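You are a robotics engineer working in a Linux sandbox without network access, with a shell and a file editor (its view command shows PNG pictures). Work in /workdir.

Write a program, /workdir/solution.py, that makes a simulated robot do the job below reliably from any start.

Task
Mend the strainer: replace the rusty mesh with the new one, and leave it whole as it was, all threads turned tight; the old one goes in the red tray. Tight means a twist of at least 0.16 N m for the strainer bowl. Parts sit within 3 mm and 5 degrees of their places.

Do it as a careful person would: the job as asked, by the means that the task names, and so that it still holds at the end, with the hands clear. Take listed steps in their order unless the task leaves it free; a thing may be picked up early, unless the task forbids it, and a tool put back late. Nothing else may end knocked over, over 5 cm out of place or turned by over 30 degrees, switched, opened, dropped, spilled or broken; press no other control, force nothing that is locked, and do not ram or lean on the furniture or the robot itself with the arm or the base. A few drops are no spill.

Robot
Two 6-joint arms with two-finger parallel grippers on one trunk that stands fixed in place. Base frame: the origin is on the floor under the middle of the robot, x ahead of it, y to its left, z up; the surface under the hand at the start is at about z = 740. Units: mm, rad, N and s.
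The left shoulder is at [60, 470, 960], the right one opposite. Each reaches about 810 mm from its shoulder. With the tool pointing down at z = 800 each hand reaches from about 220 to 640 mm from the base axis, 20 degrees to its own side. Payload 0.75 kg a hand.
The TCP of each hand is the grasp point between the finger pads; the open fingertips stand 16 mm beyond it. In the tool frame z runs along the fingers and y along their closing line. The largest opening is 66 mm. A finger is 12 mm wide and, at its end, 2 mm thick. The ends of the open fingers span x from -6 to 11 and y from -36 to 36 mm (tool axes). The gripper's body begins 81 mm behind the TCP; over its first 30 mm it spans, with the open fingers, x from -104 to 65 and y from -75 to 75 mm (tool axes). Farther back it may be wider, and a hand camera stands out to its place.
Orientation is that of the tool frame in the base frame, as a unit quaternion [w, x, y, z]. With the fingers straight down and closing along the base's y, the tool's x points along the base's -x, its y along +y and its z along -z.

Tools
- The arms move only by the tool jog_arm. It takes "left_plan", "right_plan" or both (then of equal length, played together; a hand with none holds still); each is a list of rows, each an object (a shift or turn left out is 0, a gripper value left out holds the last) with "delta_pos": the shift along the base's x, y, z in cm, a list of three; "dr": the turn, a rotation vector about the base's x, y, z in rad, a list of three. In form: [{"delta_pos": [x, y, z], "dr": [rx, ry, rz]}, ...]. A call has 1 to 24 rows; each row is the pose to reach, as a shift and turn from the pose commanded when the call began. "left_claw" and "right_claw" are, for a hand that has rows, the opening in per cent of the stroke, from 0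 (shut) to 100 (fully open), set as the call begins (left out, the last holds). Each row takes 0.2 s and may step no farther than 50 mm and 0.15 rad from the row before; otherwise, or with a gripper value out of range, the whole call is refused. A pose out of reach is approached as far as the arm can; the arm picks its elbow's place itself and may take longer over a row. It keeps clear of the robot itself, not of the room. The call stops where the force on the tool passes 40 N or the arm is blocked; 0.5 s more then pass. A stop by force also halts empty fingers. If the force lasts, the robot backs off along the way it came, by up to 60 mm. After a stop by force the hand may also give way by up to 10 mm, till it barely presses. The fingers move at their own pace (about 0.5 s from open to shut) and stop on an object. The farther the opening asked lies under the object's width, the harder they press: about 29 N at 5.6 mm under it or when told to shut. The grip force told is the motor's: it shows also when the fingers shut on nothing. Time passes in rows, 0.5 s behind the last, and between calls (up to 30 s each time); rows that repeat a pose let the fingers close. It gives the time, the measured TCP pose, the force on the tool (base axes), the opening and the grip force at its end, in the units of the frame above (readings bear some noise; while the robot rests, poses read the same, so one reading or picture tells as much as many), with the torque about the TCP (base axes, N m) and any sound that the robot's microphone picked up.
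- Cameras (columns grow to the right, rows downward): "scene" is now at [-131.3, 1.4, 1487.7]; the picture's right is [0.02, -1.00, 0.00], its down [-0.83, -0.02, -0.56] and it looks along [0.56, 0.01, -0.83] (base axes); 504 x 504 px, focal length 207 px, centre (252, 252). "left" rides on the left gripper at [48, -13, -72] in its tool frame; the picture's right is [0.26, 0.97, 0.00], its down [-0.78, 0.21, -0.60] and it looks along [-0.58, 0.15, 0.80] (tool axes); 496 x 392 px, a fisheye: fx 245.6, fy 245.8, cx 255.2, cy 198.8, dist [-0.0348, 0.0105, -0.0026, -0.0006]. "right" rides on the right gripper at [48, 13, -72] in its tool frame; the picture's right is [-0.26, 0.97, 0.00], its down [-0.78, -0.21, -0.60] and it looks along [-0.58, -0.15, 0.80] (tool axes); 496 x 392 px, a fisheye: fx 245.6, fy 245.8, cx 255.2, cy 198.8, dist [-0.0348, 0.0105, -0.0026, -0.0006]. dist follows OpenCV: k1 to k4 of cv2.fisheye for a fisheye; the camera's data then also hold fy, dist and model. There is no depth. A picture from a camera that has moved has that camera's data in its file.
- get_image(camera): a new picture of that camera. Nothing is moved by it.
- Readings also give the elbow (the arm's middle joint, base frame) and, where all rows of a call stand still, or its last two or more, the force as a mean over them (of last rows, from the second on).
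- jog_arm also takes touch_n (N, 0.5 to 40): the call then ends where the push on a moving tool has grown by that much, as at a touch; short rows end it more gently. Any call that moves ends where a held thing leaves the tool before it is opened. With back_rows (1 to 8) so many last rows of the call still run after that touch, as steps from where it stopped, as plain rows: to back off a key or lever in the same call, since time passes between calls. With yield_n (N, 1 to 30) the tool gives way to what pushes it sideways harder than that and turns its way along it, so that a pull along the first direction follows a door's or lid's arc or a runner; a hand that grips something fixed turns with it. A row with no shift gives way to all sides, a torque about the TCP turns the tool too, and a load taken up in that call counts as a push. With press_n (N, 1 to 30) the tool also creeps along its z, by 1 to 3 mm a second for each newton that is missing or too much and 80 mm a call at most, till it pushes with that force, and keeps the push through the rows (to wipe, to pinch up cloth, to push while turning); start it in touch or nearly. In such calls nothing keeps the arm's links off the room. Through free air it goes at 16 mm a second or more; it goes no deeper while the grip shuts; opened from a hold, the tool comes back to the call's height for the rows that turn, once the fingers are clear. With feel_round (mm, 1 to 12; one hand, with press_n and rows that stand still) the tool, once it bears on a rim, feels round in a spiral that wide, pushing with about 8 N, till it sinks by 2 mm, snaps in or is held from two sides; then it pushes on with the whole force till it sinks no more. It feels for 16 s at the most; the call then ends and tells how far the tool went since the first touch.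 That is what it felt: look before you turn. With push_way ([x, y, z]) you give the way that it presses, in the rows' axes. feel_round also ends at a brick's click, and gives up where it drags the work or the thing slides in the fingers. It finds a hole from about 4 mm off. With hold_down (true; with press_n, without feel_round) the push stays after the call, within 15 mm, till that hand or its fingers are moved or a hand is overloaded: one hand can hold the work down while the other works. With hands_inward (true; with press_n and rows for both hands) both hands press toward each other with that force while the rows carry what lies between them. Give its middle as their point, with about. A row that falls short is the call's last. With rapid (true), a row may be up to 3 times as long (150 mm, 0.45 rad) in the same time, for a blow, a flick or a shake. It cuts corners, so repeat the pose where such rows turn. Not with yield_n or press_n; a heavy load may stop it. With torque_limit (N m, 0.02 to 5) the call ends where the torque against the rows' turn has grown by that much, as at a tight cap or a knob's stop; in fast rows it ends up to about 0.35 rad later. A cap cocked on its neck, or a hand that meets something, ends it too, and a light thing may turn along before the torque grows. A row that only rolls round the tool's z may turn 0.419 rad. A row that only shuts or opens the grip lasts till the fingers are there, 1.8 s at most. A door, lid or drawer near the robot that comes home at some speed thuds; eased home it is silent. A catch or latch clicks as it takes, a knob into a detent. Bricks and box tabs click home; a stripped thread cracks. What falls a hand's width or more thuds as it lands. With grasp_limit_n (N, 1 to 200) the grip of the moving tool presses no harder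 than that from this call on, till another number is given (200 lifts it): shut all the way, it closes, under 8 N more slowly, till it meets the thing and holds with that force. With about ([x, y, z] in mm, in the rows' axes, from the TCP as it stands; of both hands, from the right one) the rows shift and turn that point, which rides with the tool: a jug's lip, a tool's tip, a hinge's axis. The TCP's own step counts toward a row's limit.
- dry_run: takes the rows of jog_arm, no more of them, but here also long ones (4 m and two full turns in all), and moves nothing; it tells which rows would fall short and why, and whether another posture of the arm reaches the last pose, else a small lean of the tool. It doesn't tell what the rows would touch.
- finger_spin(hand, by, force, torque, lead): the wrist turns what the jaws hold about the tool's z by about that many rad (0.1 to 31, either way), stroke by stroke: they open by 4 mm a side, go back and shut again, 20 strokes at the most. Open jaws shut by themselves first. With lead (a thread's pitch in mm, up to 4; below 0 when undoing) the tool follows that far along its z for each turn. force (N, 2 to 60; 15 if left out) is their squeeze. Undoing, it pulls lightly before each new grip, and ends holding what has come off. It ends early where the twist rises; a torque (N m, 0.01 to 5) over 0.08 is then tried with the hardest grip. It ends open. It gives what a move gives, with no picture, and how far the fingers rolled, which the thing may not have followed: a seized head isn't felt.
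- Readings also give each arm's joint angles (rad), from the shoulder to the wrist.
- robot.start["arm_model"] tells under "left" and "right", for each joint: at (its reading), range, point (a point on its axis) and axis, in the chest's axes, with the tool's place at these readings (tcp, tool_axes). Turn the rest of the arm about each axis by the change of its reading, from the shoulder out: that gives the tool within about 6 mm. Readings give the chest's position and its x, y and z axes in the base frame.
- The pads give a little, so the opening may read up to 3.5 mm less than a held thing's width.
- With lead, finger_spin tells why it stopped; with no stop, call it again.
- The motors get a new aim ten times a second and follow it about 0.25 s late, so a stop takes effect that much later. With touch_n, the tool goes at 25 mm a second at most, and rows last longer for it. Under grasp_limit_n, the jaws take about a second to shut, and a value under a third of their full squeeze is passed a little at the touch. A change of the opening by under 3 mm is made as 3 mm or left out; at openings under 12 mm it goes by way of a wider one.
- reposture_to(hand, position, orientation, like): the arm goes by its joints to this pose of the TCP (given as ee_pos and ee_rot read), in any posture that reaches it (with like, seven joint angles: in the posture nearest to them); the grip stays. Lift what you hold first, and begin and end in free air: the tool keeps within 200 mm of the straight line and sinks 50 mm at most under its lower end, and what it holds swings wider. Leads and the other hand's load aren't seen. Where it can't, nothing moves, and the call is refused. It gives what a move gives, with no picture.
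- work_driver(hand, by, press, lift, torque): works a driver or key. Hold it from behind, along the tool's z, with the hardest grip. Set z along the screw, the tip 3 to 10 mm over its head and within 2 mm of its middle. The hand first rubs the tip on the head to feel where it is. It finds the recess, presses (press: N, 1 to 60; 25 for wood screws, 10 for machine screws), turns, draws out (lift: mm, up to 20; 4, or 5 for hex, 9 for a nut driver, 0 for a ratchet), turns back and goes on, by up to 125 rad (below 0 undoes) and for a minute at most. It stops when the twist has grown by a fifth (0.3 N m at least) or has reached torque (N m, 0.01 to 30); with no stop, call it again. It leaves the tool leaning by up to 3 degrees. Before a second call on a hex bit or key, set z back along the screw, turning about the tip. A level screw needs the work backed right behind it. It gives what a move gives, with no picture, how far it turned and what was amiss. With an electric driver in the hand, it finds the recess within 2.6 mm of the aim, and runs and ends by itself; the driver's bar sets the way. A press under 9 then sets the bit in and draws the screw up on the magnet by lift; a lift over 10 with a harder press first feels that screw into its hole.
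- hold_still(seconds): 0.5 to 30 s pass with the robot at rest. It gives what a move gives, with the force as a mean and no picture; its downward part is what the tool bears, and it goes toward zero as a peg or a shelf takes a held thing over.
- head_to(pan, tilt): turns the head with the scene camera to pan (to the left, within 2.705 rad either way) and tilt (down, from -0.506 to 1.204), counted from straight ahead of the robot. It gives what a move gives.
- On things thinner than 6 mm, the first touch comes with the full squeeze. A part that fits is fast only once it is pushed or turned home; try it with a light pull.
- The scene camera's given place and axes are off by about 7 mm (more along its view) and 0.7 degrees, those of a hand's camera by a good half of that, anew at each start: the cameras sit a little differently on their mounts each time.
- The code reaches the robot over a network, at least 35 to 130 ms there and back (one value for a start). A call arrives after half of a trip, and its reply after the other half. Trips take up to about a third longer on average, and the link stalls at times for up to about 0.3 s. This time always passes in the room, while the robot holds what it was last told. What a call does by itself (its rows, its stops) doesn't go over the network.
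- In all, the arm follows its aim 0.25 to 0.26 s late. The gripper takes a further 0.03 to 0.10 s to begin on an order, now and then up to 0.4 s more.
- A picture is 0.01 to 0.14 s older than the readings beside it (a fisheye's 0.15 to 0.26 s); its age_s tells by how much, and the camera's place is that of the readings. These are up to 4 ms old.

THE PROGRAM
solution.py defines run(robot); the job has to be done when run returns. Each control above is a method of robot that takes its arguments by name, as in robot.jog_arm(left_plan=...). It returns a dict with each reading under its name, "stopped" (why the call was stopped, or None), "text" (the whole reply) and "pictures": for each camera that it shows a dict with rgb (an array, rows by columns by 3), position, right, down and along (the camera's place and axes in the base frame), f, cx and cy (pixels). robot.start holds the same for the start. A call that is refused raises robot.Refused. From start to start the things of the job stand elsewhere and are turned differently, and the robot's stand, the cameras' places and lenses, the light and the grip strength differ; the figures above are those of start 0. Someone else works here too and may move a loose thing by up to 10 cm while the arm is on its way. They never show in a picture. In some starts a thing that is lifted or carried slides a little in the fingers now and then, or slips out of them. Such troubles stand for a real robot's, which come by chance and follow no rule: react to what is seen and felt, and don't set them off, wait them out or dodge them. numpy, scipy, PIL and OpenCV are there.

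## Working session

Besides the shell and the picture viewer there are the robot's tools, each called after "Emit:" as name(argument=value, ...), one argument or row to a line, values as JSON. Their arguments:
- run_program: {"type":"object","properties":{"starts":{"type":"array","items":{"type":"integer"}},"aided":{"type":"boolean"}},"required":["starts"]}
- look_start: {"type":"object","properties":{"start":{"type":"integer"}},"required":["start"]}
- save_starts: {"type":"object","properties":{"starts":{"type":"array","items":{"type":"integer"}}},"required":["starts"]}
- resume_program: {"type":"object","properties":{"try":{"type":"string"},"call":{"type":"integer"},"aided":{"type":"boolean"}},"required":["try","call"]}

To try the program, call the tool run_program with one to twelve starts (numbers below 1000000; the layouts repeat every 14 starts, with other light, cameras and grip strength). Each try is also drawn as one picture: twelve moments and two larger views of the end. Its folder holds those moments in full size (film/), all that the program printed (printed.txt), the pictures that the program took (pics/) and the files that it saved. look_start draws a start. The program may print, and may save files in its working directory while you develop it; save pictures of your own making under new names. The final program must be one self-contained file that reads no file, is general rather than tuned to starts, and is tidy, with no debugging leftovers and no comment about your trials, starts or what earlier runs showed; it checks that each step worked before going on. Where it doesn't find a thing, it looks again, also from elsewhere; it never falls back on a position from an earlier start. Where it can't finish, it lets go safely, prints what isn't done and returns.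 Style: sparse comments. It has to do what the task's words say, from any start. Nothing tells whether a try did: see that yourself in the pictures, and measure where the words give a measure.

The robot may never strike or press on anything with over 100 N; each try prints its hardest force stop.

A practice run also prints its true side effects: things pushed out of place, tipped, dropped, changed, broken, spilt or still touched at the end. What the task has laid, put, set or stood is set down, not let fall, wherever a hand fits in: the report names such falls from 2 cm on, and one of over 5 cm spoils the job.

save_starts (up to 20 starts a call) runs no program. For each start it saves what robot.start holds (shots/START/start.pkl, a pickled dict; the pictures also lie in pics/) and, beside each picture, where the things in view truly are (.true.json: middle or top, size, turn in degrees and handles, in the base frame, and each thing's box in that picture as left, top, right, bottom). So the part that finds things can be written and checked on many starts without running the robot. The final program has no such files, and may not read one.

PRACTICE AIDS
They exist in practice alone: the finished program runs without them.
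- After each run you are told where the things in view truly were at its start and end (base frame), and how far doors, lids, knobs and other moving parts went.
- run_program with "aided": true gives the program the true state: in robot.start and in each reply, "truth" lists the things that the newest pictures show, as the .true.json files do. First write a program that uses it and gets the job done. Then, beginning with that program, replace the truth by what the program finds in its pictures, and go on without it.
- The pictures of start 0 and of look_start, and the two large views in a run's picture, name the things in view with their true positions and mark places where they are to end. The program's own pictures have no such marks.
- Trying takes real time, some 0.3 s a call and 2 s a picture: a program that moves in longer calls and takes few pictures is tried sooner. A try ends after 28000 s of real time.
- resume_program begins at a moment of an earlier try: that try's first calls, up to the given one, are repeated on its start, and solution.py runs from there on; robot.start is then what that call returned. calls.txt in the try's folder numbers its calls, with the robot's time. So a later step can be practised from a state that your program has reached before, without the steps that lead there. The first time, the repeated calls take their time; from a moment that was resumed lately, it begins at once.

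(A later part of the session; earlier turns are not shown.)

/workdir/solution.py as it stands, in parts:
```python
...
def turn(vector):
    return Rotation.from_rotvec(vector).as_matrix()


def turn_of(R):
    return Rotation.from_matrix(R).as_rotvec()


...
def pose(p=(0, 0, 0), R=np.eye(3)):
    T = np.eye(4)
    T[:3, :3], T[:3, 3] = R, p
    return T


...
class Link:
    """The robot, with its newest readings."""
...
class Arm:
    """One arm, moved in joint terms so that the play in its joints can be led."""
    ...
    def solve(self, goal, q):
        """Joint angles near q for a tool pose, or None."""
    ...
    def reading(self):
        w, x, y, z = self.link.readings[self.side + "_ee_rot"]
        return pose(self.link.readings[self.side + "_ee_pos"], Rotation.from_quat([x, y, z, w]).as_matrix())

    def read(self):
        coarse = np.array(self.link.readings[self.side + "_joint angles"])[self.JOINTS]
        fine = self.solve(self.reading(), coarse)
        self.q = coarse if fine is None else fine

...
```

```bash
cd /workdir && cat src/10_geometry.py src/20_vision.py
```

```text
"""Mend the strainer: take it apart, swap the rusty mesh for the new one, rebuild it."""
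import math

import cv2
import numpy as np
from scipy.spatial.transform import Rotation

X, Y, Z = np.eye(3)
TABLE = 740.0


class Trouble(Exception):
    """A step did not work."""


def turn(vector):
    return Rotation.from_rotvec(vector).as_matrix()


def turn_of(R):
    return Rotation.from_matrix(R).as_rotvec()


def unit(v):
    return v / (np.linalg.norm(v, axis=-1, keepdims=True) + 1e-12)


def heading(yaw):
    return np.array([math.cos(yaw), math.sin(yaw), 0.0])


def bearing(v):
    return math.atan2(v[1], v[0])


def wrap(angle, period=2 * math.pi):
    return (angle + period / 2) % period - period / 2


def between(a, b):
    """The least turn that takes direction a to direction b, as a rotation vector."""
    axis = np.cross(a, b)
    return unit(axis) * math.atan2(np.linalg.norm(axis), a @ b)


def pose(p=(0, 0, 0), R=np.eye(3)):
    T = np.eye(4)
    T[:3, :3], T[:3, 3] = R, p
    return T


def inverse(T):
    return pose(-T[:3, :3].T @ T[:3, 3], T[:3, :3].T)


def apply(T, points):
    return np.asarray(points, float) @ T[:3, :3].T + T[:3, 3]


def shifted(T, step):
    return pose(step) @ T


def attitude(yaw, tilt=0.0):
    """Tool axes: fingers down, then swung outward by tilt toward the heading yaw."""
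    return turn(yaw * Z) @ turn(-tilt * Y) @ np.diag([-1.0, 1.0, -1.0])


def flat(v):
    return math.hypot(v[0], v[1])


# ---------------------------------------------------------------- shapes and edge fitting

class Shape:
    """Edges and solids of a thing about its z axis.

    rims: (r, z); walls: (r, z0, z1), opaque drums; glass: clear drums;
    rings: closed polygons; boxes: (low corner, high corner), which only hide edges.
    """

    def __init__(self, rims=(), walls=(), glass=(), rings=(), boxes=()):
        self.rims, self.walls, self.glass = list(rims), list(walls), list(glass)
        self.rings, self.boxes = list(rings), list(boxes)
        lines = [self.circle(r, z) for r, z in self.rims]
        lines += [self.line(a, b) for ring in self.rings
                  for a, b in zip(ring, np.roll(ring, 1, axis=0))]
        self.fixed = lines

    @staticmethod
    def circle(r, z):
        n = max(12, int(math.pi * r))
        a = np.arange(n) * 2 * math.pi / n
        return (np.c_[r * np.cos(a), r * np.sin(a), np.full(n, z)],
                np.c_[-np.sin(a), np.cos(a), np.zeros(n)] * 2 * math.pi * r / n)

    @staticmethod
    def line(a, b):
        a, b = np.array(a, float), np.array(b, float)
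        n = max(2, int(np.linalg.norm(b - a) / 3))
        return a + np.outer((np.arange(n) + 0.5) / n, b - a), np.tile((b - a) / n, (n, 1))

    def carrying(self, other, height=0.0):
        up = height * Z
        return Shape(self.rims + [(r, z + height) for r, z in other.rims],
                     self.walls + [(r, a + height, b + height) for r, a, b in other.walls],
                     self.glass + [(r, a + height, b + height) for r, a, b in other.glass],
                     self.rings + [ring + up for ring in other.rings],
                     self.boxes + [(lo + up, hi + up) for lo, hi in other.boxes])

    def edges(self, eye):
        """Edge points that show from eye, and the step along the edge at each."""
        lines = list(self.fixed)
        for r, z0, z1 in self.walls + self.glass:
            if flat(eye) > r * 1.05:
                for side in (-1, 1):
                    foot = r * heading(bearing(eye) + side * math.acos(r / flat(eye)))
                    lines.append(self.line(foot + z0 * Z, foot + z1 * Z))
        points, steps = (np.concatenate(part) for part in zip(*lines))
        seen = ~self.hides(eye, points, -0.3)
        return points[seen], steps[seen]

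    def hides(self, eye, points, margin):
        d = points - eye
        d = np.where(np.abs(d) < 1e-9, 1e-9, d)
        hidden = np.zeros(len(points), bool)
        a, b = (d[:, :2] ** 2).sum(1), d[:, :2] @ eye[:2]
        for r, z0, z1 in self.walls:
            disc = b * b - a * (eye[:2] @ eye[:2] - (r + margin) ** 2)
            root = np.sqrt(np.maximum(disc, 0))
            u, v = (z0 - margin - eye[2]) / d[:, 2], (z1 + margin - eye[2]) / d[:, 2]
            enter = np.maximum(np.maximum((-b - root) / a, np.minimum(u, v)), 0)
            leave = np.minimum(np.minimum((-b + root) / a, np.maximum(u, v)), 1)
            hidden |= (disc > 0) & (leave > enter)
        for lo, hi in self.boxes:
            u, v = (lo - margin - eye) / d, (hi + margin - eye) / d
            enter = np.maximum(np.minimum(u, v).max(1), 0)
            hidden |= np.minimum(np.maximum(u, v).min(1), 1) > enter
        return hidden


class View:
    """A picture with its camera's pose."""

    BINS = 12

    def __init__(self, picture, T=None):
        self.lens = picture
        self.rgb = cv2.GaussianBlur(np.asarray(picture["rgb"], np.float32), (0, 0), 0.7)
        self.size = np.array(self.rgb.shape[1::-1])
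        self.T = self.given(picture) if T is None else T
        self.open = np.ones(self.rgb.shape[:2], np.uint8)
        if "dist" in picture:
            v, u = np.indices(self.open.shape)
            self.open[np.hypot(u - picture["cx"], v - picture["cy"]) > 1.02 * picture["f"]] = 0
        self.open[:3] = self.open[-3:] = self.open[:, :3] = self.open[:, -3:] = 0
        self._response = None

    @staticmethod
    def given(picture):
        u, _, v = np.linalg.svd(np.array([picture[k] for k in ("right", "down", "along")]).T)
        return pose(picture["position"], u @ v)

    @property
    def eye(self):
        return self.T[:3, 3]

    def stretch(self, angle):
        k, a2 = self.lens["dist"], angle * angle
        return 1 + a2 * (k[0] + a2 * (k[1] + a2 * (k[2] + a2 * k[3])))

    def project(self, points):
        q = (points - self.eye) @ self.T[:3, :3]
        if "dist" in self.lens:
            r = np.hypot(q[..., 0], q[..., 1]) + 1e-9
            angle = np.minimum(np.arctan2(r, q[..., 2]), 1.6)
            scale = angle * self.stretch(angle) / r
        else:
            scale = 1 / np.maximum(q[..., 2], 1e-3)
        lens = self.lens
        return (q[..., :2] * scale[..., None] * [lens["f"], lens.get("fy", lens["f"])]
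                + [lens["cx"], lens["cy"]])

    def ray(self, uv):
        lens = self.lens
        xy = (np.asarray(uv, float) - [lens["cx"], lens["cy"]]) / [lens["f"], lens.get("fy", lens["f"])]
        r = np.linalg.norm(xy, axis=-1, keepdims=True) + 1e-9
        angle = np.arctan(r)
        if "dist" in lens:
            for _ in range(8):
                angle = r / self.stretch(angle)
        return np.concatenate([np.sin(angle) * xy / r, np.cos(angle)], -1) @ self.T[:3, :3].T

    def on_level(self, uv, z):
        d = self.ray(uv)
        return self.eye + d * (z - self.eye[2]) / np.minimum(d[..., 2:], -1e-3)

    def pixel(self, uv):
        q = np.clip(np.rint(uv), 0, self.size - 1).astype(int)
        return q[..., 1], q[..., 0]

    def shows(self, uv):
        return self.open[self.pixel(uv)] > 0

    def colour(self, uv):
        uv = np.asarray(uv, np.float32)
        return cv2.remap(self.rgb, uv[..., 0], uv[..., 1], cv2.INTER_LINEAR,
                         borderMode=cv2.BORDER_REPLICATE)

    def outline(self, shape, T, blockers=()):
        """Model points of the visible edges, their pixels, normals and weights."""
        points, steps = shape.edges(apply(inverse(T), self.eye))
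        world = apply(T, points)
        uv = self.project(world)
        along = (self.project(apply(T, points + 0.05 * steps)) - uv) / 0.05
        seen = self.shows(uv)
        for other, at in blockers:
            back = inverse(at)
            seen &= ~other.hides(apply(back, self.eye), apply(back, world), 1.0)
        weight = np.minimum(np.linalg.norm(along, axis=1) / 4, 1.5)
        return points[seen], uv[seen], (unit(along)[:, ::-1] * [-1, 1])[seen], weight[seen]

    def crossings(self, uv, normal, span, keep=4):
        """The clearest edges across each normal: their offsets and strengths (0 to 1)."""
        s = np.arange(-span - 1.5, span + 1.6, 0.5)
        across = uv[:, None] + s[None, :, None] * normal[:, None]
        tangent = (normal[:, ::-1] * [-1, 1])[:, None]
        profile = sum(self.colour(across + k * tangent) for k in (-1.5, 0, 1.5)) / 3
        slope = np.linalg.norm(profile[:, 2:] - profile[:, :-2], axis=2)
        a, b, c = slope[:, :-2], slope[:, 1:-1], slope[:, 2:]
        floor = 2.5 + 0.03 * profile[:, 2:-2].mean(2)
        strength = np.where((b > a) & (b >= c), b ** 3 / (b ** 3 + floor ** 3), 0)
        offset = s[2:-2] + np.clip(0.25 * (a - c) / np.minimum(a - 2 * b + c, -1e-6), -0.5, 0.5)
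        best = np.argsort(-strength, axis=1)[:, :keep]
        return np.take_along_axis(offset, best, 1), np.take_along_axis(strength, best, 1)

    def response(self):
        """For each edge direction, a smooth map of how well the picture shows such an edge."""
        if self._response is None:
            gx, gy = (cv2.Sobel(self.rgb, cv2.CV_32F, dx, 1 - dx) / 8 for dx in (1, 0))
            xx, xy, yy = (cv2.GaussianBlur((a * b).sum(2), (0, 0), 0.8)
                          for a, b in ((gx, gx), (gx, gy), (gy, gy)))
            energy = xx + yy
            norm = energy + 0.5 * cv2.GaussianBlur(energy, (0, 0), 3) + (2.5 + 0.03 * self.rgb.mean(2)) ** 2
            maps = []
            for k in range(self.BINS):
                c, s = math.cos(k * 2 * math.pi / self.BINS), math.sin(k * 2 * math.pi / self.BINS)
                aligned = np.maximum(((xx - yy) * c + 2 * xy * s) / (energy + 1e-6), 0)
                maps.append(cv2.GaussianBlur(aligned ** 2 * energy / norm * self.open, (0, 0), 1.0))
            self._response = np.array(maps)
        return self._response

    def slide(self, uv, normal, weight, shifts):
        """Edge support for an outline at each of several pixel shifts."""
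        bins = np.rint(np.arctan2(normal[:, 1], normal[:, 0]) * self.BINS / math.pi).astype(int)
        rows, cols = self.pixel(uv[None] + shifts[:, None])
        return self.response()[bins % self.BINS, rows, cols] @ weight / (weight.sum() + 5)


class Fit:
    def __init__(self, T, score, length):
        self.T, self.score, self.length = T, score, length

    @property
    def p(self):
        return self.T[:3, 3]

    @property
    def axis(self):
        return self.T[:3, 2]


def refine(view, shape, T, spread, prior=None, blockers=(), blur=3.0):
    """Draw a shape's pose onto the picture's edges.

    spread: how far the pose may stray from the prior, as three turns about the
    shape's own axes and three shifts along the world's.
    """
    prior = T if prior is None else prior
    stiff = 1 / np.asarray(spread, float) ** 2
    score = length = 0.0
    for sigma in [s for s in (5.0, 3.0, 2.0, 1.3, 0.9, 0.7) if s <= blur]:
        points, uv, normal, weight = view.outline(shape, T, blockers)
        if len(points) < 8:
            return Fit(T, 0.0, 0.0)
        offset, strength = view.crossings(uv, normal, math.ceil(3 * sigma))
        world = apply(T, points)
        moves = [np.cross(T[:3, k], world - T[:3, 3]) for k in range(3)] + list(np.eye(3))
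        J = np.stack([((view.project(world + 1e-3 * m) - uv) * normal).sum(1) / 1e-3 for m in moves], 1)
        strayed = np.r_[turn_of(prior[:3, :3].T @ T[:3, :3]), T[:3, 3] - prior[:3, 3]]
        step = np.zeros(6)
        for _ in range(4):
            like = strength * np.exp(-0.5 * ((offset - (J @ step)[:, None]) / sigma) ** 2)
            share = like / (like.sum(1, keepdims=True) + 0.25) * weight[:, None] / (1 + sigma) ** 2
            step = np.linalg.solve(J.T @ (J * share.sum(1)[:, None]) + np.diag(stiff),
                                   J.T @ (share * offset).sum(1) - stiff * strayed)
        T = pose(T[:3, 3] + step[3:], T[:3, :3] @ turn(step[:3]))
        near = strength * np.exp(-0.5 * (offset - (J @ step)[:, None]) ** 2)
        length = weight.sum()
        score = near.max(1) @ weight / (length + 5)
    return Fit(T, score, length)


def pixel_grid(radius, step):
    a = np.arange(-(radius // step), radius // step + 1) * step
    grid = np.stack(np.meshgrid(a, a), -1).reshape(-1, 2)
    return grid[np.hypot(*grid.T) <= radius]


def sweep(view, shape, guesses, radius, height, blockers=(), keep=4):
    """The likeliest poses within radius (mm, level) of the guesses, by sliding their outlines.

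    height: the point of the shape's axis that the shift is reckoned for.
    """
    found = []
    for T in guesses:
        _, uv, normal, weight = view.outline(shape, T, blockers)
        if len(uv) < 8:
            continue
        anchor = apply(T, height * Z)
        scale = view.lens["f"] / np.linalg.norm(anchor - view.eye)
        shifts = pixel_grid(radius * scale + 2, 2 if radius * scale > 12 else 1)
        thin = slice(None, None, 1 + len(uv) // 160)
        support = view.slide(uv[thin], normal[thin], weight[thin], shifts)
        for _ in range(min(keep, 3)):
            k = support.argmax()
            moved = view.on_level(view.project(anchor) + shifts[k], anchor[2]) - anchor
            found.append((support[k], shifted(T, moved)))
            support = np.where(np.hypot(*(shifts - shifts[k]).T) < 5, -1, support)
    found.sort(key=lambda f: -f[0])
    best = []
    for _, T in found:
        if len(best) < keep and all(np.linalg.norm(T[:3, 3] - B[:3, 3]) > 3
                                    or np.abs(T[:3, :3] - B[:3, :3]).max() > 0.12 for B in best):
            best.append(T)
    return best


# ---------------------------------------------------------------- the fingers in the picture

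def finger_corners(width, side):
    """Tool-frame corners of a finger's outline: root, the tip's two ends, the back."""
    corners = np.array([[-23.35, 5.68, -45], [-2.06, 0, 16], [8.17, 0.14, 16], [13.02, 12.57, -10]])
    return (corners + [0, width / 2, 0]) * [1, side, 1]


def mask_fingers(view, tool, width):
    for side in (-1, 1):
        root, low, high, back = finger_corners(width, side)
        chain = [low + 1.6 * (root - low), low, high, high + 2.6 * (back - high),
                 np.array([10, side * (width / 2 + 70), -70]), low + 1.6 * (root - low)]
        border = np.concatenate([np.linspace(a, b, 8) for a, b in zip(chain, chain[1:])])
        polygon = [np.rint(view.project(apply(tool, border))).astype(np.int32)]
        cv2.fillPoly(view.open, polygon, 0)
        cv2.polylines(view.open, polygon, True, 0, 4)


def find_mount(pictures, nominal, width):
    """The camera's true pose in the tool frame, from the outline of the fingers."""
    points, steps = [], []
    for side in (-1, 1):
        root, low, high, back = finger_corners(width, side)
        for a, b, start, end, n in ((high, low, 0.2, 0.8, 8), (low, root, 0.04, 1, 24), (back, high, 0, 0.95, 16)):
            points.append(a + np.outer(np.linspace(start, end, n), b - a))
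            steps.append(np.tile(side * unit(b - a), (n, 1)))
    points, steps = np.concatenate(points), np.concatenate(steps)
    view = View(pictures[0], nominal)
    view.rgb = np.mean([View(p).rgb.max(2) for p in pictures], 0)

    def outline():
        uv = view.project(points)
        return uv, unit(view.project(points + 0.1 * steps) - uv)[:, ::-1] * [-1, 1]

    normal = outline()[1]
    a = np.arange(-12, 12.1, 1.5)
    grid = np.stack(np.meshgrid(a, a, a), -1).reshape(-1, 3)
    uv = view.project(points[None] - grid[:, None])
    contrast = np.log((view.colour(uv + 3 * normal) + 10) / (view.colour(uv - 3 * normal) + 10))
    view.T = shifted(nominal, grid[np.clip(contrast, -0.6, 0.6).mean(1).argmax()])
    stiff = 0.5 / np.array([0.005] * 3 + [4.0] * 3) ** 2
    for span in (8, 6, 4, 3, 2, 2):
        uv, normal = outline()
        s = np.arange(-span - 0.5, span + 0.6, 0.5)
        profile = view.colour(uv[:, None] + s[None, :, None] * normal[:, None])
        rise = np.maximum(profile[:, 2:] - profile[:, :-2], 0)
        peak = (rise / (profile[:, :-2] + 10)).argmax(1)
        rise = rise ** 3 * (np.abs(np.arange(rise.shape[1]) - peak[:, None]) <= 4) + 1e-9
        offset = rise @ s[1:-1] / rise.sum(1)
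        moves = [np.cross(points - view.eye, axis) for axis in np.eye(3)] + list(-np.eye(3))
        J = np.stack([((view.project(points + 1e-3 * m) - uv) * normal).sum(1) / 1e-3 for m in moves], 1)
        w = (rise.max(1) > 500) / (1 + (offset / (0.3 * span)) ** 2)
        strayed = np.r_[turn_of(view.T[:3, :3] @ nominal[:3, :3].T), view.eye - nominal[:3, 3]]
        step = np.linalg.solve(J.T @ (J * w[:, None]) + np.diag(stiff), J.T @ (w * offset) - stiff * strayed)
        view.T = pose(view.eye + step[3:], turn(step[:3]) @ view.T[:3, :3])
    return view.T, w.mean()
```

```bash
cd /workdir && cat src/40_arm.py src/dev_proxy.py src/exp4.py; cat tools/lib.py
```

```text
# ---------------------------------------------------------------- the arms

class Link:
    """The robot, with its newest readings."""

    def __init__(self, robot):
        self.robot, self.readings = robot, dict(robot.start)

    def call(self, name, **arguments):
        reply = getattr(self.robot, name)(**arguments)
        self.readings.update(reply)
        return reply

    def picture(self, camera):
        return self.call("get_image", camera=camera)["pictures"][camera]


class Arm:
    """One arm, moved in joint terms so that the play in its joints can be led."""

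    JOINTS = [0, 1, 3, 4, 5, 6]
    PLAY = np.array([2.3, 10.8, 6.6, 2.5, 2.7, 1.6]) * 1e-3
    SAG = 4.4e-5
    STROKE = 66.0

    def __init__(self, link, side):
        self.link, self.side = link, side
        start = link.readings
        model = start["arm_model"][side]
        chest = np.array(start["chest position"], float)
        self.home = np.array(model["at"])[self.JOINTS]
        self.limits = np.array(model["range"])[self.JOINTS]
        self.pivots = np.array(model["point"])[self.JOINTS] + chest
        self.axes = unit(np.array(model["axis"], float)[self.JOINTS])
        u, _, v = np.linalg.svd(np.array(model["tool_axes"]).T)
        self.home_tool = pose(np.array(model["tcp"]) + chest, u @ v)
        self.shoulder = self.pivots[1]
        self.hand_length = np.linalg.norm(self.home_tool[:3, 3] - self.pivots[4])
        self.span = (np.linalg.norm(self.pivots[2] - self.pivots[1])
                     + np.linalg.norm(self.pivots[4] - self.pivots[2]))
        self.bias = np.zeros(6)
        self.lead = np.zeros(6)
        self.q = self.home
        self.read()
        self.nominal_mount = inverse(self.reading()) @ View.given(start["pictures"][side])
        self.mount = self.nominal_mount

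    def forward(self, q):
        T, axes, pivots = np.eye(4), [], []
        for axis, pivot, R in zip(self.axes, self.pivots, turn(self.axes * (q - self.home)[:, None])):
            axes.append(T[:3, :3] @ axis)
            pivots.append(apply(T, pivot))
            T = T @ pose(pivot - R @ pivot, R)
        T = T @ self.home_tool
        return T, np.r_[np.cross(axes, T[:3, 3] - np.array(pivots)).T, np.array(axes).T]

    def solve(self, goal, q):
        """Joint angles near q for a tool pose, or None."""
        scale = np.array([1, 1, 1, 200, 200, 200.0])
        for _ in range(30):
            T, J = self.forward(q)
            miss = np.r_[goal[:3, 3] - T[:3, 3], turn_of(goal[:3, :3] @ T[:3, :3].T)] * scale
            if np.abs(miss).max() < 0.02:
                return q
            J = J * scale[:, None]
            step = np.linalg.solve(J.T @ J + 4 * np.eye(6), J.T @ miss)
            q = q + step / max(1, np.abs(step).max() / 0.4)
        return None

    def reading(self):
        w, x, y, z = self.link.readings[self.side + "_ee_rot"]
        return pose(self.link.readings[self.side + "_ee_pos"], Rotation.from_quat([x, y, z, w]).as_matrix())

    def read(self):
        coarse = np.array(self.link.readings[self.side + "_joint angles"])[self.JOINTS]
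        fine = self.solve(self.reading(), coarse)
        self.q = coarse if fine is None else fine

    @property
    def tool(self):
        return self.forward(self.q + self.bias)[0]

    @property
    def width(self):
        return self.link.readings[self.side + "_grip_width"]

    def outward(self, p):
        return bearing(p - self.shoulder)

    def slack(self, T):
        """How much farther the wrist could be from the shoulder."""
        return self.span - np.linalg.norm(T[:3, 3] - self.hand_length * T[:3, 2] - self.shoulder)

    def route(self, goals, step=30.0, start=None):
        """Joint readings along straight lines through the goals, or None if out of reach."""
        q = (self.q if start is None else start) + self.bias
        T, path = self.forward(q)[0], []
        for goal in goals:
            shift, twist = goal[:3, 3] - T[:3, 3], turn_of(goal[:3, :3] @ T[:3, :3].T)
            n = max(1, math.ceil(np.linalg.norm(shift) / step), math.ceil(np.linalg.norm(twist) / 0.1))
            for k in range(1, n + 1):
                q = self.solve(pose(T[:3, 3] + shift * k / n, turn(twist * k / n) @ T[:3, :3]), q)
                if q is None or np.any(q - self.bias < self.limits[:, 0]) or np.any(q - self.bias > self.limits[:, 1]):
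                    return None
                path.append(q - self.bias)
            T = goal
        return path

    def command(self, q, lead):
        """The pose to ask for so that the joints rest at q."""
        sag = self.SAG * self.forward(q)[1][2, 1]
        return self.forward(q + lead + np.array([0, sag, 0, 0, 0, 0]))[0]

    def follow(self, path, settle=False, **options):
        """Run through joint readings; each joint is led by its play in the way it has to go."""
        q, lead = self.q, self.lead
        asked = [self.command(q, lead)]
        for goal in path:
            way = np.clip((goal - q) / 2e-4, -1, 1)
            new = lead + np.abs(way) * (np.sign(way) * self.PLAY - lead)
            if len(asked) == 1 and np.abs(new - lead).max() > 0.006 and len(path) > 1:
                asked.append(self.command(q, new))
            q, lead = goal, new
            asked.append(self.command(q, lead))
        if settle:
            asked += [asked[-1]] * 2
            lead = np.zeros(6)
            asked.append(self.command(q, lead))
        rows = [asked[0]]
        for T in asked[1:]:
            last = rows[-1]
            shift, twist = T[:3, 3] - last[:3, 3], turn_of(T[:3, :3] @ last[:3, :3].T)
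            n = max(1, math.ceil(np.linalg.norm(shift) / 48), math.ceil(np.linalg.norm(twist) / 0.14))
            rows += [pose(last[:3, 3] + shift * k / n, turn(twist * k / n) @ last[:3, :3]) for k in range(1, n + 1)]
        for first in range(0, len(rows) - 1, 24):
            base = rows[first]
            plan = [{"delta_pos": ((T[:3, 3] - base[:3, 3]) / 10).tolist(),
                     "dr": turn_of(T[:3, :3] @ base[:3, :3].T).tolist()} for T in rows[first + 1:first + 25]]
            reply = self.link.call("jog_arm", **{self.side + "_plan": plan}, **options)
            self.read()
            if reply["stopped"]:
                self.lead = np.zeros(6)
                return reply["stopped"]
        self.lead = lead
        return None

    def move(self, *goals, step=30.0, **options):
        path = self.route(goals, step)
        if path is None:
            raise Trouble(f"the {self.side} arm cannot reach {np.round(goals[-1][:3, 3])}")
        return self.follow(path, **options)

    def miss(self, goal, point=(0, 0, 0)):
        return apply(goal, point) - apply(self.tool, point)

    def settle_at(self, goal, within=0.6, point=(0, 0, 0), tries=4, step=12.0):
        """Move until a point of the tool frame rests where the goal has it."""
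        for _ in range(tries):
            askew = np.linalg.norm(turn_of(goal[:3, :3] @ self.tool[:3, :3].T))
            if np.linalg.norm(self.miss(goal, point)) <= within and askew < 0.012:
                break
            if self.move(goal, step=step):
                break

    def grip(self, width, force=200, rows=2):
        claw = float(np.clip(100 * width / self.STROKE, 0, 100))
        self.link.call("jog_arm", **{self.side + "_plan": [{}] * rows, self.side + "_claw": claw},
                       grasp_limit_n=force)
        self.read()
        return self.width

    def look(self):
        view = View(self.link.picture(self.side), self.tool @ self.mount)
        view.q = self.q
        mask_fingers(view, self.tool, self.width)
        return view


# ======== dev only ========
import pickle, time
class Proxy:
    def __init__(s, robot):
        s._r = robot; s.start = robot.start; s.Refused = robot.Refused; s.log = [('start', robot.start)]; s.truth = {}
        s._note(robot.start)
    def _note(s, r):
        for t in r.get('truth') or []: s.truth[t['name']] = t
    def __getattr__(s, name):
        f = getattr(s._r, name)
        def g(**kw):
            r = f(**kw); s._note(r); r['_call'] = (name, kw); s.log.append((name, r)); return r
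        return g
    def save(s):
        import cv2
        out = []
        for n, r in s.log:
            r = dict(r); r['pictures'] = {k: {**p, 'rgb': cv2.imencode('.png', np.asarray(p['rgb']))[1]} for k, p in (r.get('pictures') or {}).items()}
            out.append((n, r))
        pickle.dump(out, open('log.pkl', 'wb'))
    def at(s, name): return np.array(s.truth[name]['centre'])
def run(robot):
    robot = Proxy(robot)
    try: body(robot)
    finally: robot.save()

def body(robot):
    link = Link(robot); L, R = Arm(link, 'left'), Arm(link, 'right')
    c = robot.at('strainer cover'); top = np.array([c[0], c[1], 914.])
    park = {L: pose([300, 330, 1020], attitude(-.5)), R: pose([300, -330, 1020], attitude(.5))}
    L.move(park[L])
    for A, views in ((R, [(0, 0, 50, 50), (0, .3, 30, 30), (0, .55, 50, 30), (0, .1, 110, 20), (.9, 0, 60, 50), (.9, .35, 60, 45), (0, .3, 60, 100), (-.9, .35, 60, 45), (-.9, 0, 60, 50), (0, 0, 50, 50), (0, -.25, 150, 40), (0, .1, 130, -60), (0, .1, 220, 40)]),
                     (L, [(0, .4, 130, 40), (0, .1, 190, 40), (.7, .2, 170, 40), (-.7, .2, 170, 40), (0, .1, 260, -40)])):
        y0 = A.outward(top); errs = []
        for dy, t, back, up in views:
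            G = pose(top - back * heading(y0 + dy) + up * Z, attitude(y0 + dy, t))
            while A.slack(G) < 12: G = shifted(G, -5 * heading(y0))
            try: A.move(G)
            except Trouble as e: print(e); continue
            e = [np.linalg.norm(A.miss(G))]
            for k in range(2):
                A.move(G); e.append(np.linalg.norm(A.miss(G)))
            errs.append('/'.join('%.1f' % x for x in e))
            A.look()
        print(A.side, ' '.join(errs))
        A.move(shifted(A.tool, 60 * Z), park[A])
    link.picture('scene')
import pickle, math, sys
import numpy as np, cv2
from scipy.spatial.transform import Rotation as Rot
from scipy.optimize import least_squares
sys.path.insert(0,'/workdir/src')
from dev_base import mat, rotv, tool, DOWN
def load(run):
    L=pickle.load(open(f'/workdir/runs/{run}/log.pkl','rb')); out=[]; last={}
    for t,r in L:
        last={**last,'pictures':{},**r}; out.append((t,last))
    return out
def camR(p): 
    M=np.array([p['right'],p['down'],p['along']]).T
    u,_,v=np.linalg.svd(M); return u@v
def proj(p,X,R=None,t=None):
    R=camR(p) if R is None else R; t=np.array(p['position']) if t is None else t
    q=(np.asarray(X,float)-t)@R
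    if 'dist' in p:
        r=np.hypot(q[...,0],q[...,1])+1e-12; th=np.arctan2(r,q[...,2]); k=p['dist']; t2=th*th
        d=th*(1+t2*(k[0]+t2*(k[1]+t2*(k[2]+t2*k[3]))))/r
        return np.stack([p['cx']+p['f']*q[...,0]*d,p['cy']+p['fy']*q[...,1]*d],-1)
    return np.stack([p['cx']+p['f']*q[...,0]/q[...,2],p['cy']+p['f']*q[...,1]/q[...,2]],-1)
def ray(p,uv):
    uv=np.asarray(uv,float)
    x=(uv[...,0]-p['cx'])/p['f']; y=(uv[...,1]-p['cy'])/p.get('fy',p['f'])
    if 'dist' in p:
        d=np.hypot(x,y)+1e-12; th=d.copy(); k=p['dist']
        for i in range(8):
            t2=th*th; th=d/(1+t2*(k[0]+t2*(k[1]+t2*(k[2]+t2*k[3]))))
        return np.stack([np.sin(th)*x/d,np.sin(th)*y/d,np.cos(th)],-1)
    v=np.stack([x,y,np.ones_like(x)],-1); return v/np.linalg.norm(v,axis=-1,keepdims=True)
def circ(c,r,n=60):
    a=np.linspace(0,2*np.pi,n); return np.array(c)+r*np.stack([np.cos(a),np.sin(a),0*a],1)
def rect(c,yaw,sx,sy,n=15):
    P=np.array([[1,1,0],[-1,1,0],[-1,-1,0],[1,-1,0],[1,1,0]])*[sx/2,sy/2,0]
    P=np.concatenate([np.linspace(P[i],P[i+1],n) for i in range(4)])
    return P@rotv([0,0,yaw]).T+c
def up(p,s=3): return cv2.resize(np.ascontiguousarray(p['rgb']),None,fx=s,fy=s,interpolation=cv2.INTER_CUBIC)
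def line(im,uv,col,s=3):
    cv2.polylines(im,[np.round(((uv+.5)*s-.5)*16).astype(np.int32)],False,col,1,cv2.LINE_AA,4)
def dots(im,uv,col,s=3,r=1):
    for q in np.reshape(uv,(-1,2)):
        if np.all(np.abs(q)<5000): cv2.circle(im,tuple(np.round(((q+.5)*s-.5)*16).astype(int).tolist()),int(r*16),col,-1,cv2.LINE_AA,4)
def mont(ims,cols,out='/tmp/m.png'):
    h=max(i.shape[0] for i in ims); w=max(i.shape[1] for i in ims)
    W=np.zeros((h*((len(ims)+cols-1)//cols),w*cols,3),np.uint8)
    for i,im in enumerate(ims): W[(i//cols)*h:(i//cols)*h+im.shape[0],(i%cols)*w:(i%cols)*w+im.shape[1]]=im
    cv2.imwrite(out,W[...,::-1])
def pics(log,cam):
    return [(i,r,r['pictures'][cam]) for i,(t,r) in enumerate(log) if cam in r.get('pictures',{})]
def label(im,t):
    cv2.putText(im,str(t),(4,16),cv2.FONT_HERSHEY_SIMPLEX,.55,(255,255,0),1,cv2.LINE_AA); return im
```

```bash
cd /workdir && cat > tools/dl.py <<'EOF'
import pickle, sys, cv2, numpy as np
sys.path.insert(0,'/workdir'); 
np.set_printoptions(precision=2, suppress=True, linewidth=200)
def load(run):
    L=pickle.load(open(f'/workdir/runs/{run}/log.pkl','rb'))
    for n,r in L:
        for k,p in (r.get('pictures') or {}).items():
            if p['rgb'].ndim<3: p['rgb']=cv2.imdecode(p['rgb'],cv2.IMREAD_COLOR)
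    return L
class Fake:
    def __init__(s,start): s.start=start
EOF
cat runs/007_start1/printed.txt | head -20; ls runs/007_start1; cat > /tmp/a.py <<'EOF'
import sys; sys.path.insert(0,'/workdir/tools')
from dl import *
from solution import *
L=load(sys.argv[1])
link=Link(Fake(L[0][1])); A=Arm(link,'right')
cmd=pose(A.reading()[:3,3],np.diag([-1.,1,-1])); qc=A.solve(cmd,A.q)
print(L[0][1].keys())
k=0
for n,r in L[1:]:
    if n=='get_image': print('--'); continue
    kw=r['_call'][1]
    link.readings.update(r); q0=A.q; A.read()
    if 'right_plan' not in kw: continue
    row=kw['right_plan'][-1]
    cmd=pose(cmd[:3,3]+10*np.array(row['delta_pos']),turn(row['dr'])@cmd[:3,:3]); q1=qc; qc=A.solve(cmd,A.q)
    print(len(kw['right_plan']),'dcmd',np.round((qc-q1)*1e3,1) if np.abs(qc-q1).max()<.05 else np.sign(qc-q1),'dq',np.round((A.q-q0)*1e3,1) if np.abs(qc-q1).max()<.05 else '','cmd-q',np.round((qc-A.q)*1e3,1), r['stopped'] or '')
    k+=1
    if k>36: break
EOF
python3 /tmp/a.py 007_start1
```

```text
right 2.1/1.2/2.0 1.1/0.4/1.8 1.4/0.7/1.9 1.2/1.1/1.0 1.4/0.7/0.8 3.5/1.4/1.2 3.0/0.7/1.3 1.2/1.2/0.7 1.5/0.7/3.2 1.4/0.5/0.8 1.4/1.8/0.3 2.2/1.7/0.9 1.4/2.2/1.0
left 2.7/1.3/1.3 5.3/2.1/1.6 2.4/1.5/4.4 6.5/7.2/1.2 1.9/2.4/0.9
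calls.txt
film
film.png
log.pkl
pics
printed.txt
solution.py
dict_keys(['stopped', 'text', 'clock', 'left_ee_pos', 'left_ee_rot', 'left_ft_force', 'left_moment', 'left_grip_width', 'left_finger_force', 'left_joint angles', 'left_elbow', 'right_ee_pos', 'right_ee_rot', 'right_ft_force', 'right_moment', 'right_grip_width', 'right_finger_force', 'right_joint angles', 'right_elbow', 'chest position', 'chest axes', 'head pan, tilt', 'truth', 'pictures', 'arm_model'])
8 dcmd [-1.  1. -1.  1. -1. -1.] dq  cmd-q [ -4.8   4.4 -17.4   2.1  -5.6  -3.9] 
1 dcmd [-3.4  1.6 -6.4  1.2  7.6 -5.3] dq [ -5.5   5.2 -14.    1.9   8.2  -7.6] cmd-q [-2.7  0.8 -9.8  1.4 -6.1 -1.5] 
1 dcmd [  6.7 -25.4  21.5  -5.6 -11.7   5.5] dq [-0.5 -1.2  9.1  0.  -7.8 -0.5] cmd-q [  4.4 -23.4   2.5  -4.2 -10.    4.4] 
--
4 dcmd [ 1. -1.  1. -1. -1.  1.] dq  cmd-q [  4.3 -23.1   6.2  -5.2 -19.    6.9] 
1 dcmd [-4.9 22.3  2.5  3.3 -7.4  1. ] dq [  0.3  -1.2   6.1   1.1 -11.7   6.2] cmd-q [ -0.8   0.4   2.6  -3.  -14.6   1.6] 
1 dcmd [ -0.5   1.6 -16.   -4.    9.3  -8.4] dq [ 0.3  1.  -7.3 -2.7  7.5 -9.4] cmd-q [ -1.7   1.1  -6.1  -4.3 -12.8   2.7] 
--
4 dcmd [-1. -1.  1.  1. -1.  1.] dq  cmd-q [  2.  -18.9   5.1 -13.1 -16.8  14.9] 
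1 dcmd [  8.1  -1.8 -15.4 -17.6   9.6   7.5] dq [  3.3  -2.7  -0.1 -13.5   3.5   4. ] cmd-q [  6.9 -18.1 -10.2 -17.1 -10.8  18.4] 
1 dcmd [ 0.3 22.8 -2.9  6.4  1.   3.1] dq [ 0.5  0.4 -6.9 -2.1  4.   3.2] cmd-q [  6.8   4.4  -6.2  -8.5 -13.8  18.3] 
--
5 dcmd [-1.  1. -1.  1.  1. -1.] dq  cmd-q [ 0.2  5.4 -9.   3.4 -7.5 -1.9] 
1 dcmd [ -5.7 -22.2  -2.6   5.4   5.  -16.5] dq [ -5.    1.7  -2.4   9.6   4.5 -19.6] cmd-q [ -0.5 -18.5  -9.3  -0.8  -7.    1.1] 
1 dcmd [ 5.9 -2.  -0.9 -9.3  0.9  9.5] dq [-0.4 -1.  -5.8 -1.4  9.3  0.1] cmd-q [  5.8 -19.5  -4.4  -8.7 -15.4  10.5] 
--
11 dcmd [-1.  1. -1.  1.  1. -1.] dq  cmd-q [ -2.   -1.2  -4.5  -4.  -11.6  -0.9] 
1 dcmd [-0.4  3.9 -2.9 -3.3  4.5 -2.5] dq [-0.9  6.9 -8.  -1.3  7.  -3.6] cmd-q [ -1.6  -4.2   0.6  -6.  -14.1   0.2] 
1 dcmd [  5.  -24.9  19.   -2.   -8.3   4.3] dq [-0.1 -0.8  2.4 -4.4 -0.5  3. ] cmd-q [  3.5 -28.3  17.2  -3.6 -21.9   1.5] 
--
4 dcmd [-1. -1.  1.  1. -1. -1.] dq  cmd-q [  2.5 -33.   18.    6.8 -26.7  -3.3] 
1 dcmd [ 7.9 -6.7  2.7  2.8 -5.1  6.8] dq [  5.4  -9.5   8.8   4.9 -11.7   0.8] cmd-q [  5.  -30.2  11.9   4.7 -20.1   2.7] 
1 dcmd [ -6.8  24.4 -19.5  -7.1  12.2   2.9] dq [-0.2  0.6 -1.3 -0.3  0.3  2.9] cmd-q [-1.7 -6.4 -6.3 -2.1 -8.2  2.7] 
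--
11 dcmd [ 1. -1.  1. -1. -1.  1.] dq  cmd-q [  4.3 -21.3  -4.3  -7.8 -10.7  13.9] 
1 dcmd [  0.1  26.5  15.4   6.4 -10.8   5.6] dq [ 1.3  2.8  3.6 -2.2 -4.4 17.3] cmd-q [  3.1   2.4   7.4   0.8 -17.1   2.2] 
1 dcmd [ -5.7   1.4 -13.4   3.5  -1.7 -14.8] dq [ -0.5   4.3  -2.1   6.   -3.5 -13. ] cmd-q [ -2.1  -0.5  -3.9  -1.8 -15.4   0.4] 
--
11 dcmd [ 1.  1. -1. -1.  1.  1.] dq  cmd-q [  0.8   5.5 -13.3  -6.3  -3.5  11.6] 
1 dcmd [ 0.3  3.4 -2.2 -1.7 -6.1  8.2] dq [ 0.1  3.7 -3.5 -6.2 -1.7 10.5] cmd-q [  0.9   5.2 -12.   -1.8  -7.9   9.3] 
1 dcmd [  0.2 -22.1  15.4   9.4   5.8  -5.4] dq [ 0.7  2.1 -2.8  0.6  8.3  1.1] cmd-q [  0.4 -19.1   6.1   7.  -10.4   2.9] 
--
5 dcmd [-1.  1. -1.  1.  1. -1.] dq  cmd-q [ -2.5   7.  -20.1   6.7   3.5  -5.7] 
1 dcmd [  5.5   4.7 -12.7  -6.1  12.4  -6.1] dq [ -0.1  12.7 -26.5   3.7  24.9  -8.2] cmd-q [ 3.1 -1.  -6.3 -3.1 -9.1 -3.5] 
1 dcmd [  1.1 -29.9  27.9  -4.8 -18.5   5.3] dq [  1.5  -5.5  20.4  -5.9 -17.3   1.8] cmd-q [  2.7 -25.4   1.2  -2.  -10.3  -0.1] 
--
9 dcmd [-1. -1.  1.  1. -1. -1.] dq  cmd-q [ -2.1 -27.3   6.4   0.9 -10.2  -5.1] 
1 dcmd [  5.5  -4.3   7.8 -11.4  -3.5  -0.2] dq [-0.1 -3.8  6.9 -3.2  0.  -6.1] cmd-q [  3.4 -27.7   7.2  -7.2 -13.8   0.8] 
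1 dcmd [ 1.  -0.5  0.8 -3.2 -3.5  9.1] dq [ 1.4 -2.5  4.4 -7.6 -5.8  2.2] cmd-q [  3.  -25.8   3.7  -2.8 -11.5   7.7] 
--
4 dcmd [-1. -1.  1.  1.  1.  1.] dq  cmd-q [  1.  -19.5   5.3   1.4  -4.3   0.6] 
1 dcmd [  6.5  23.6   1.1  -5.9   2.1 -10.4] dq [ 3.9 -1.5  5.7  0.2  4.  -7. ] cmd-q [ 3.6  5.6  0.7 -4.8 -6.3 -2.8] 
1 dcmd [ -6.3   3.1 -17.2  -1.3  -7.6  -0.1] dq [-1.6  5.1 -6.7 -1.3 -0.3 -3.3] cmd-q [ -1.1   3.6  -9.8  -4.8 -13.5   0.4] 
--
5 dcmd [ 1. -1.  1.  1. -1.  1.] dq  cmd-q [  1.6  10.9  -0.4  -2.8 -19.1   0.2] 
1 dcmd [  6.5   5.  -14.8   4.4  -4.8  -9.4] dq [  5.5   4.1   3.    2.6 -14.   -8.8] cmd-q [  2.5  11.8 -18.3  -1.1  -9.9  -0.5] 
1 dcmd [-7.8  1.  -4.6 -6.2 14.6  6. ] dq [-4.5  2.7 -6.8 -0.4  8.5 -2.3] cmd-q [ -0.8  10.1 -16.   -6.9  -3.7   7.8] 
--
6 dcmd [ 1. -1.  1. -1.  1.  1.] dq  cmd-q [  5.8  -6.9   7.7  -5.9 -11.7   5.5] 
```

```bash
cd /workdir && cat > /tmp/a.py <<'EOF'
import sys; sys.path.insert(0,'/workdir/tools')
from dl import *
from solution import *
for run in sys.argv[1:]:
  L=load(run)
  link=Link(Fake(L[0][1])); A=Arm(link,'right')
  cmd=pose(A.reading()[:3,3],np.diag([-1.,1,-1])); qc=A.solve(cmd,A.q)
  print(L[0][1]['right_ee_rot'], turn_of(cmd[:3,:3]@A.reading()[:3,:3].T)*1e3)
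  k=0
  for n,r in L[1:]:
    if n=='get_image': continue
    kw=r['_call'][1]
    link.readings.update(r); q0=A.q; A.read()
    if 'right_plan' not in kw: continue
    row=kw['right_plan'][-1]
    cmd=pose(cmd[:3,3]+10*np.array(row['delta_pos']),turn(row['dr'])@cmd[:3,:3]); q1=qc; qc=A.solve(cmd,A.q)
    T=A.reading()
    if k%3==2: print(len(kw['right_plan']),'q',A.q,'dp',cmd[:3,3]-T[:3,3],'dr',np.round(turn_of(cmd[:3,:3]@T[:3,:3].T)*1e3,1),'qread-q',np.round((np.array(r['right_joint angles'])[A.JOINTS]-A.q)*1e3,1), round(r['clock'],1))
    k+=1
  print(L[5][1]['text'])
EOF
python3 /tmp/a.py 007_start1; cat tools/kin.py | head -70
```

```text
[-0.004, -0.001, 1.0, -0.004] [ 8. -8. -2.]
1 q [ 0.63  0.5   1.18  0.    1.46 -0.  ] dp [ 0.2   1.81 10.83] dr [ 15.  -27.3   0.4] qread-q [ 0.3 -2.1  1.  -0.7 -1.2  0.6] 6.6
1 q [ 0.64  0.38  1.47 -0.    1.   -0.01] dp [4.22 1.13 2.33] dr [  7.9 -16.3  -3.1] qread-q [-0.2  0.   2.5 -0.4 -3.3  0.1] 9.6
1 q [ 0.64  0.2   1.81 -0.    0.58 -0.  ] dp [1.85 4.42 1.64] dr [ 11.  -11.4  -5.1] qread-q [ 0.6  0.3 -1.2 -2.   0.2  1.1] 12.6
1 q [ 0.63  0.25  1.67  0.    1.13 -0.01] dp [ 3.23  3.6  10.16] dr [ 17.7 -35.7  -1.7] qread-q [ 0.5 -1.1  2.4 -1.  -3.2  1.9] 15.9
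1 q [ 0.54  0.56  1.08 -0.    1.51 -0.99] dp [-0.21  1.15  9.26] dr [ 14.1 -30.1   2.4] qread-q [-0.5 -0.3  1.4  0.9 -0.7  0.1] 20.3
1 q [ 0.42  0.43  1.34  0.33  1.22 -1.2 ] dp [3.52 0.05 5.41] dr [  6.1 -18.8  -6.4] qread-q [-0.8 -2.6  2.4 -1.  -1.5 -1.5] 23.3
1 q [ 0.64  0.23  1.45  0.    1.16 -0.  ] dp [3.83 1.15 2.57] dr [ 10.4 -16.8  -2.3] qread-q [ 0.1  0.9 -0.9 -0.6  1.4  2.2] 27.8
1 q [ 0.85  0.44  1.33 -0.34  1.24  1.21] dp [-0.97  1.42  7.47] dr [23.  -9.6 -0.3] qread-q [-0.5  0.1 -0.1  0.9 -1.1 -0.6] 32.2
1 q [ 0.73  0.56  1.09 -0.    1.5   0.99] dp [ 0.56  1.81 12.59] dr [ 21.6 -27.1   2.9] qread-q [ 0.9  0.9 -1.7  0.4  2.4 -0.3] 35.5
1 q [ 0.64  0.49  1.18 -0.    1.46 -0.  ] dp [ 0.4   1.47 11.67] dr [ 17.9 -28.6  -4.3] qread-q [ 0.3 -0.8  1.9  1.4 -0.9 -0.5] 39.5
1 q [ 0.64  0.33  1.5   0.    1.56 -0.  ] dp [5.06 1.97 0.29] dr [  7.9 -18.7  -0.3] qread-q [ 0.6 -0.4 -0.9 -0.1  0.8  0.9] 42.5
1 q [ 0.64  0.32  1.87  0.    0.85 -0.01] dp [5.35 2.25 0.13] dr [  1.8 -10.6  -4.6] qread-q [-0.1  0.1  0.5 -1.   0.2  0.9] 45.6
1 q [ 0.64 -0.11  2.06 -0.    1.09 -0.  ] dp [4.74 1.85 5.  ] dr [ 14.5 -27.3  -2.9] qread-q [ 1.5 -0.2  1.2 -1.1  0.2  2.5] 49.0
taken
from lib import *
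J6=[0,1,3,4,5,6]
class Kin:
    def __init__(s,m):
        s.at=np.array(m['at'])[J6]; s.pt=np.array(m['point'])[J6]+[0,0,960]; s.ax=np.array(m['axis'])[J6]; s.ax/=np.linalg.norm(s.ax,axis=1,keepdims=True)
        s.tcp=np.array(m['tcp'])+[0,0,960]; u,_,v=np.linalg.svd(np.array(m['tool_axes']).T); s.R=u@v
    def fk(s,q):
        R=np.eye(3); t=np.zeros(3); A=[];O=[]
        for a,o,dq in zip(s.ax,s.pt,q-s.at):
            A.append(R@a);O.append(R@o+t); Q=rotv(a*dq); t=t+R@(o-Q@o); R=R@Q
        p=R@s.tcp+t; A=np.array(A)
        return p,R@s.R,np.r_[np.cross(A,p-np.array(O)).T,A.T]
    def ik(s,p,R,q):
        q=np.array(q,float)
        for i in range(8):
            a,B,J=s.fk(q); q=q+np.linalg.solve(J,np.r_[p-a,Rot.from_matrix(R@B.T).as_rotvec()])
        return q
```

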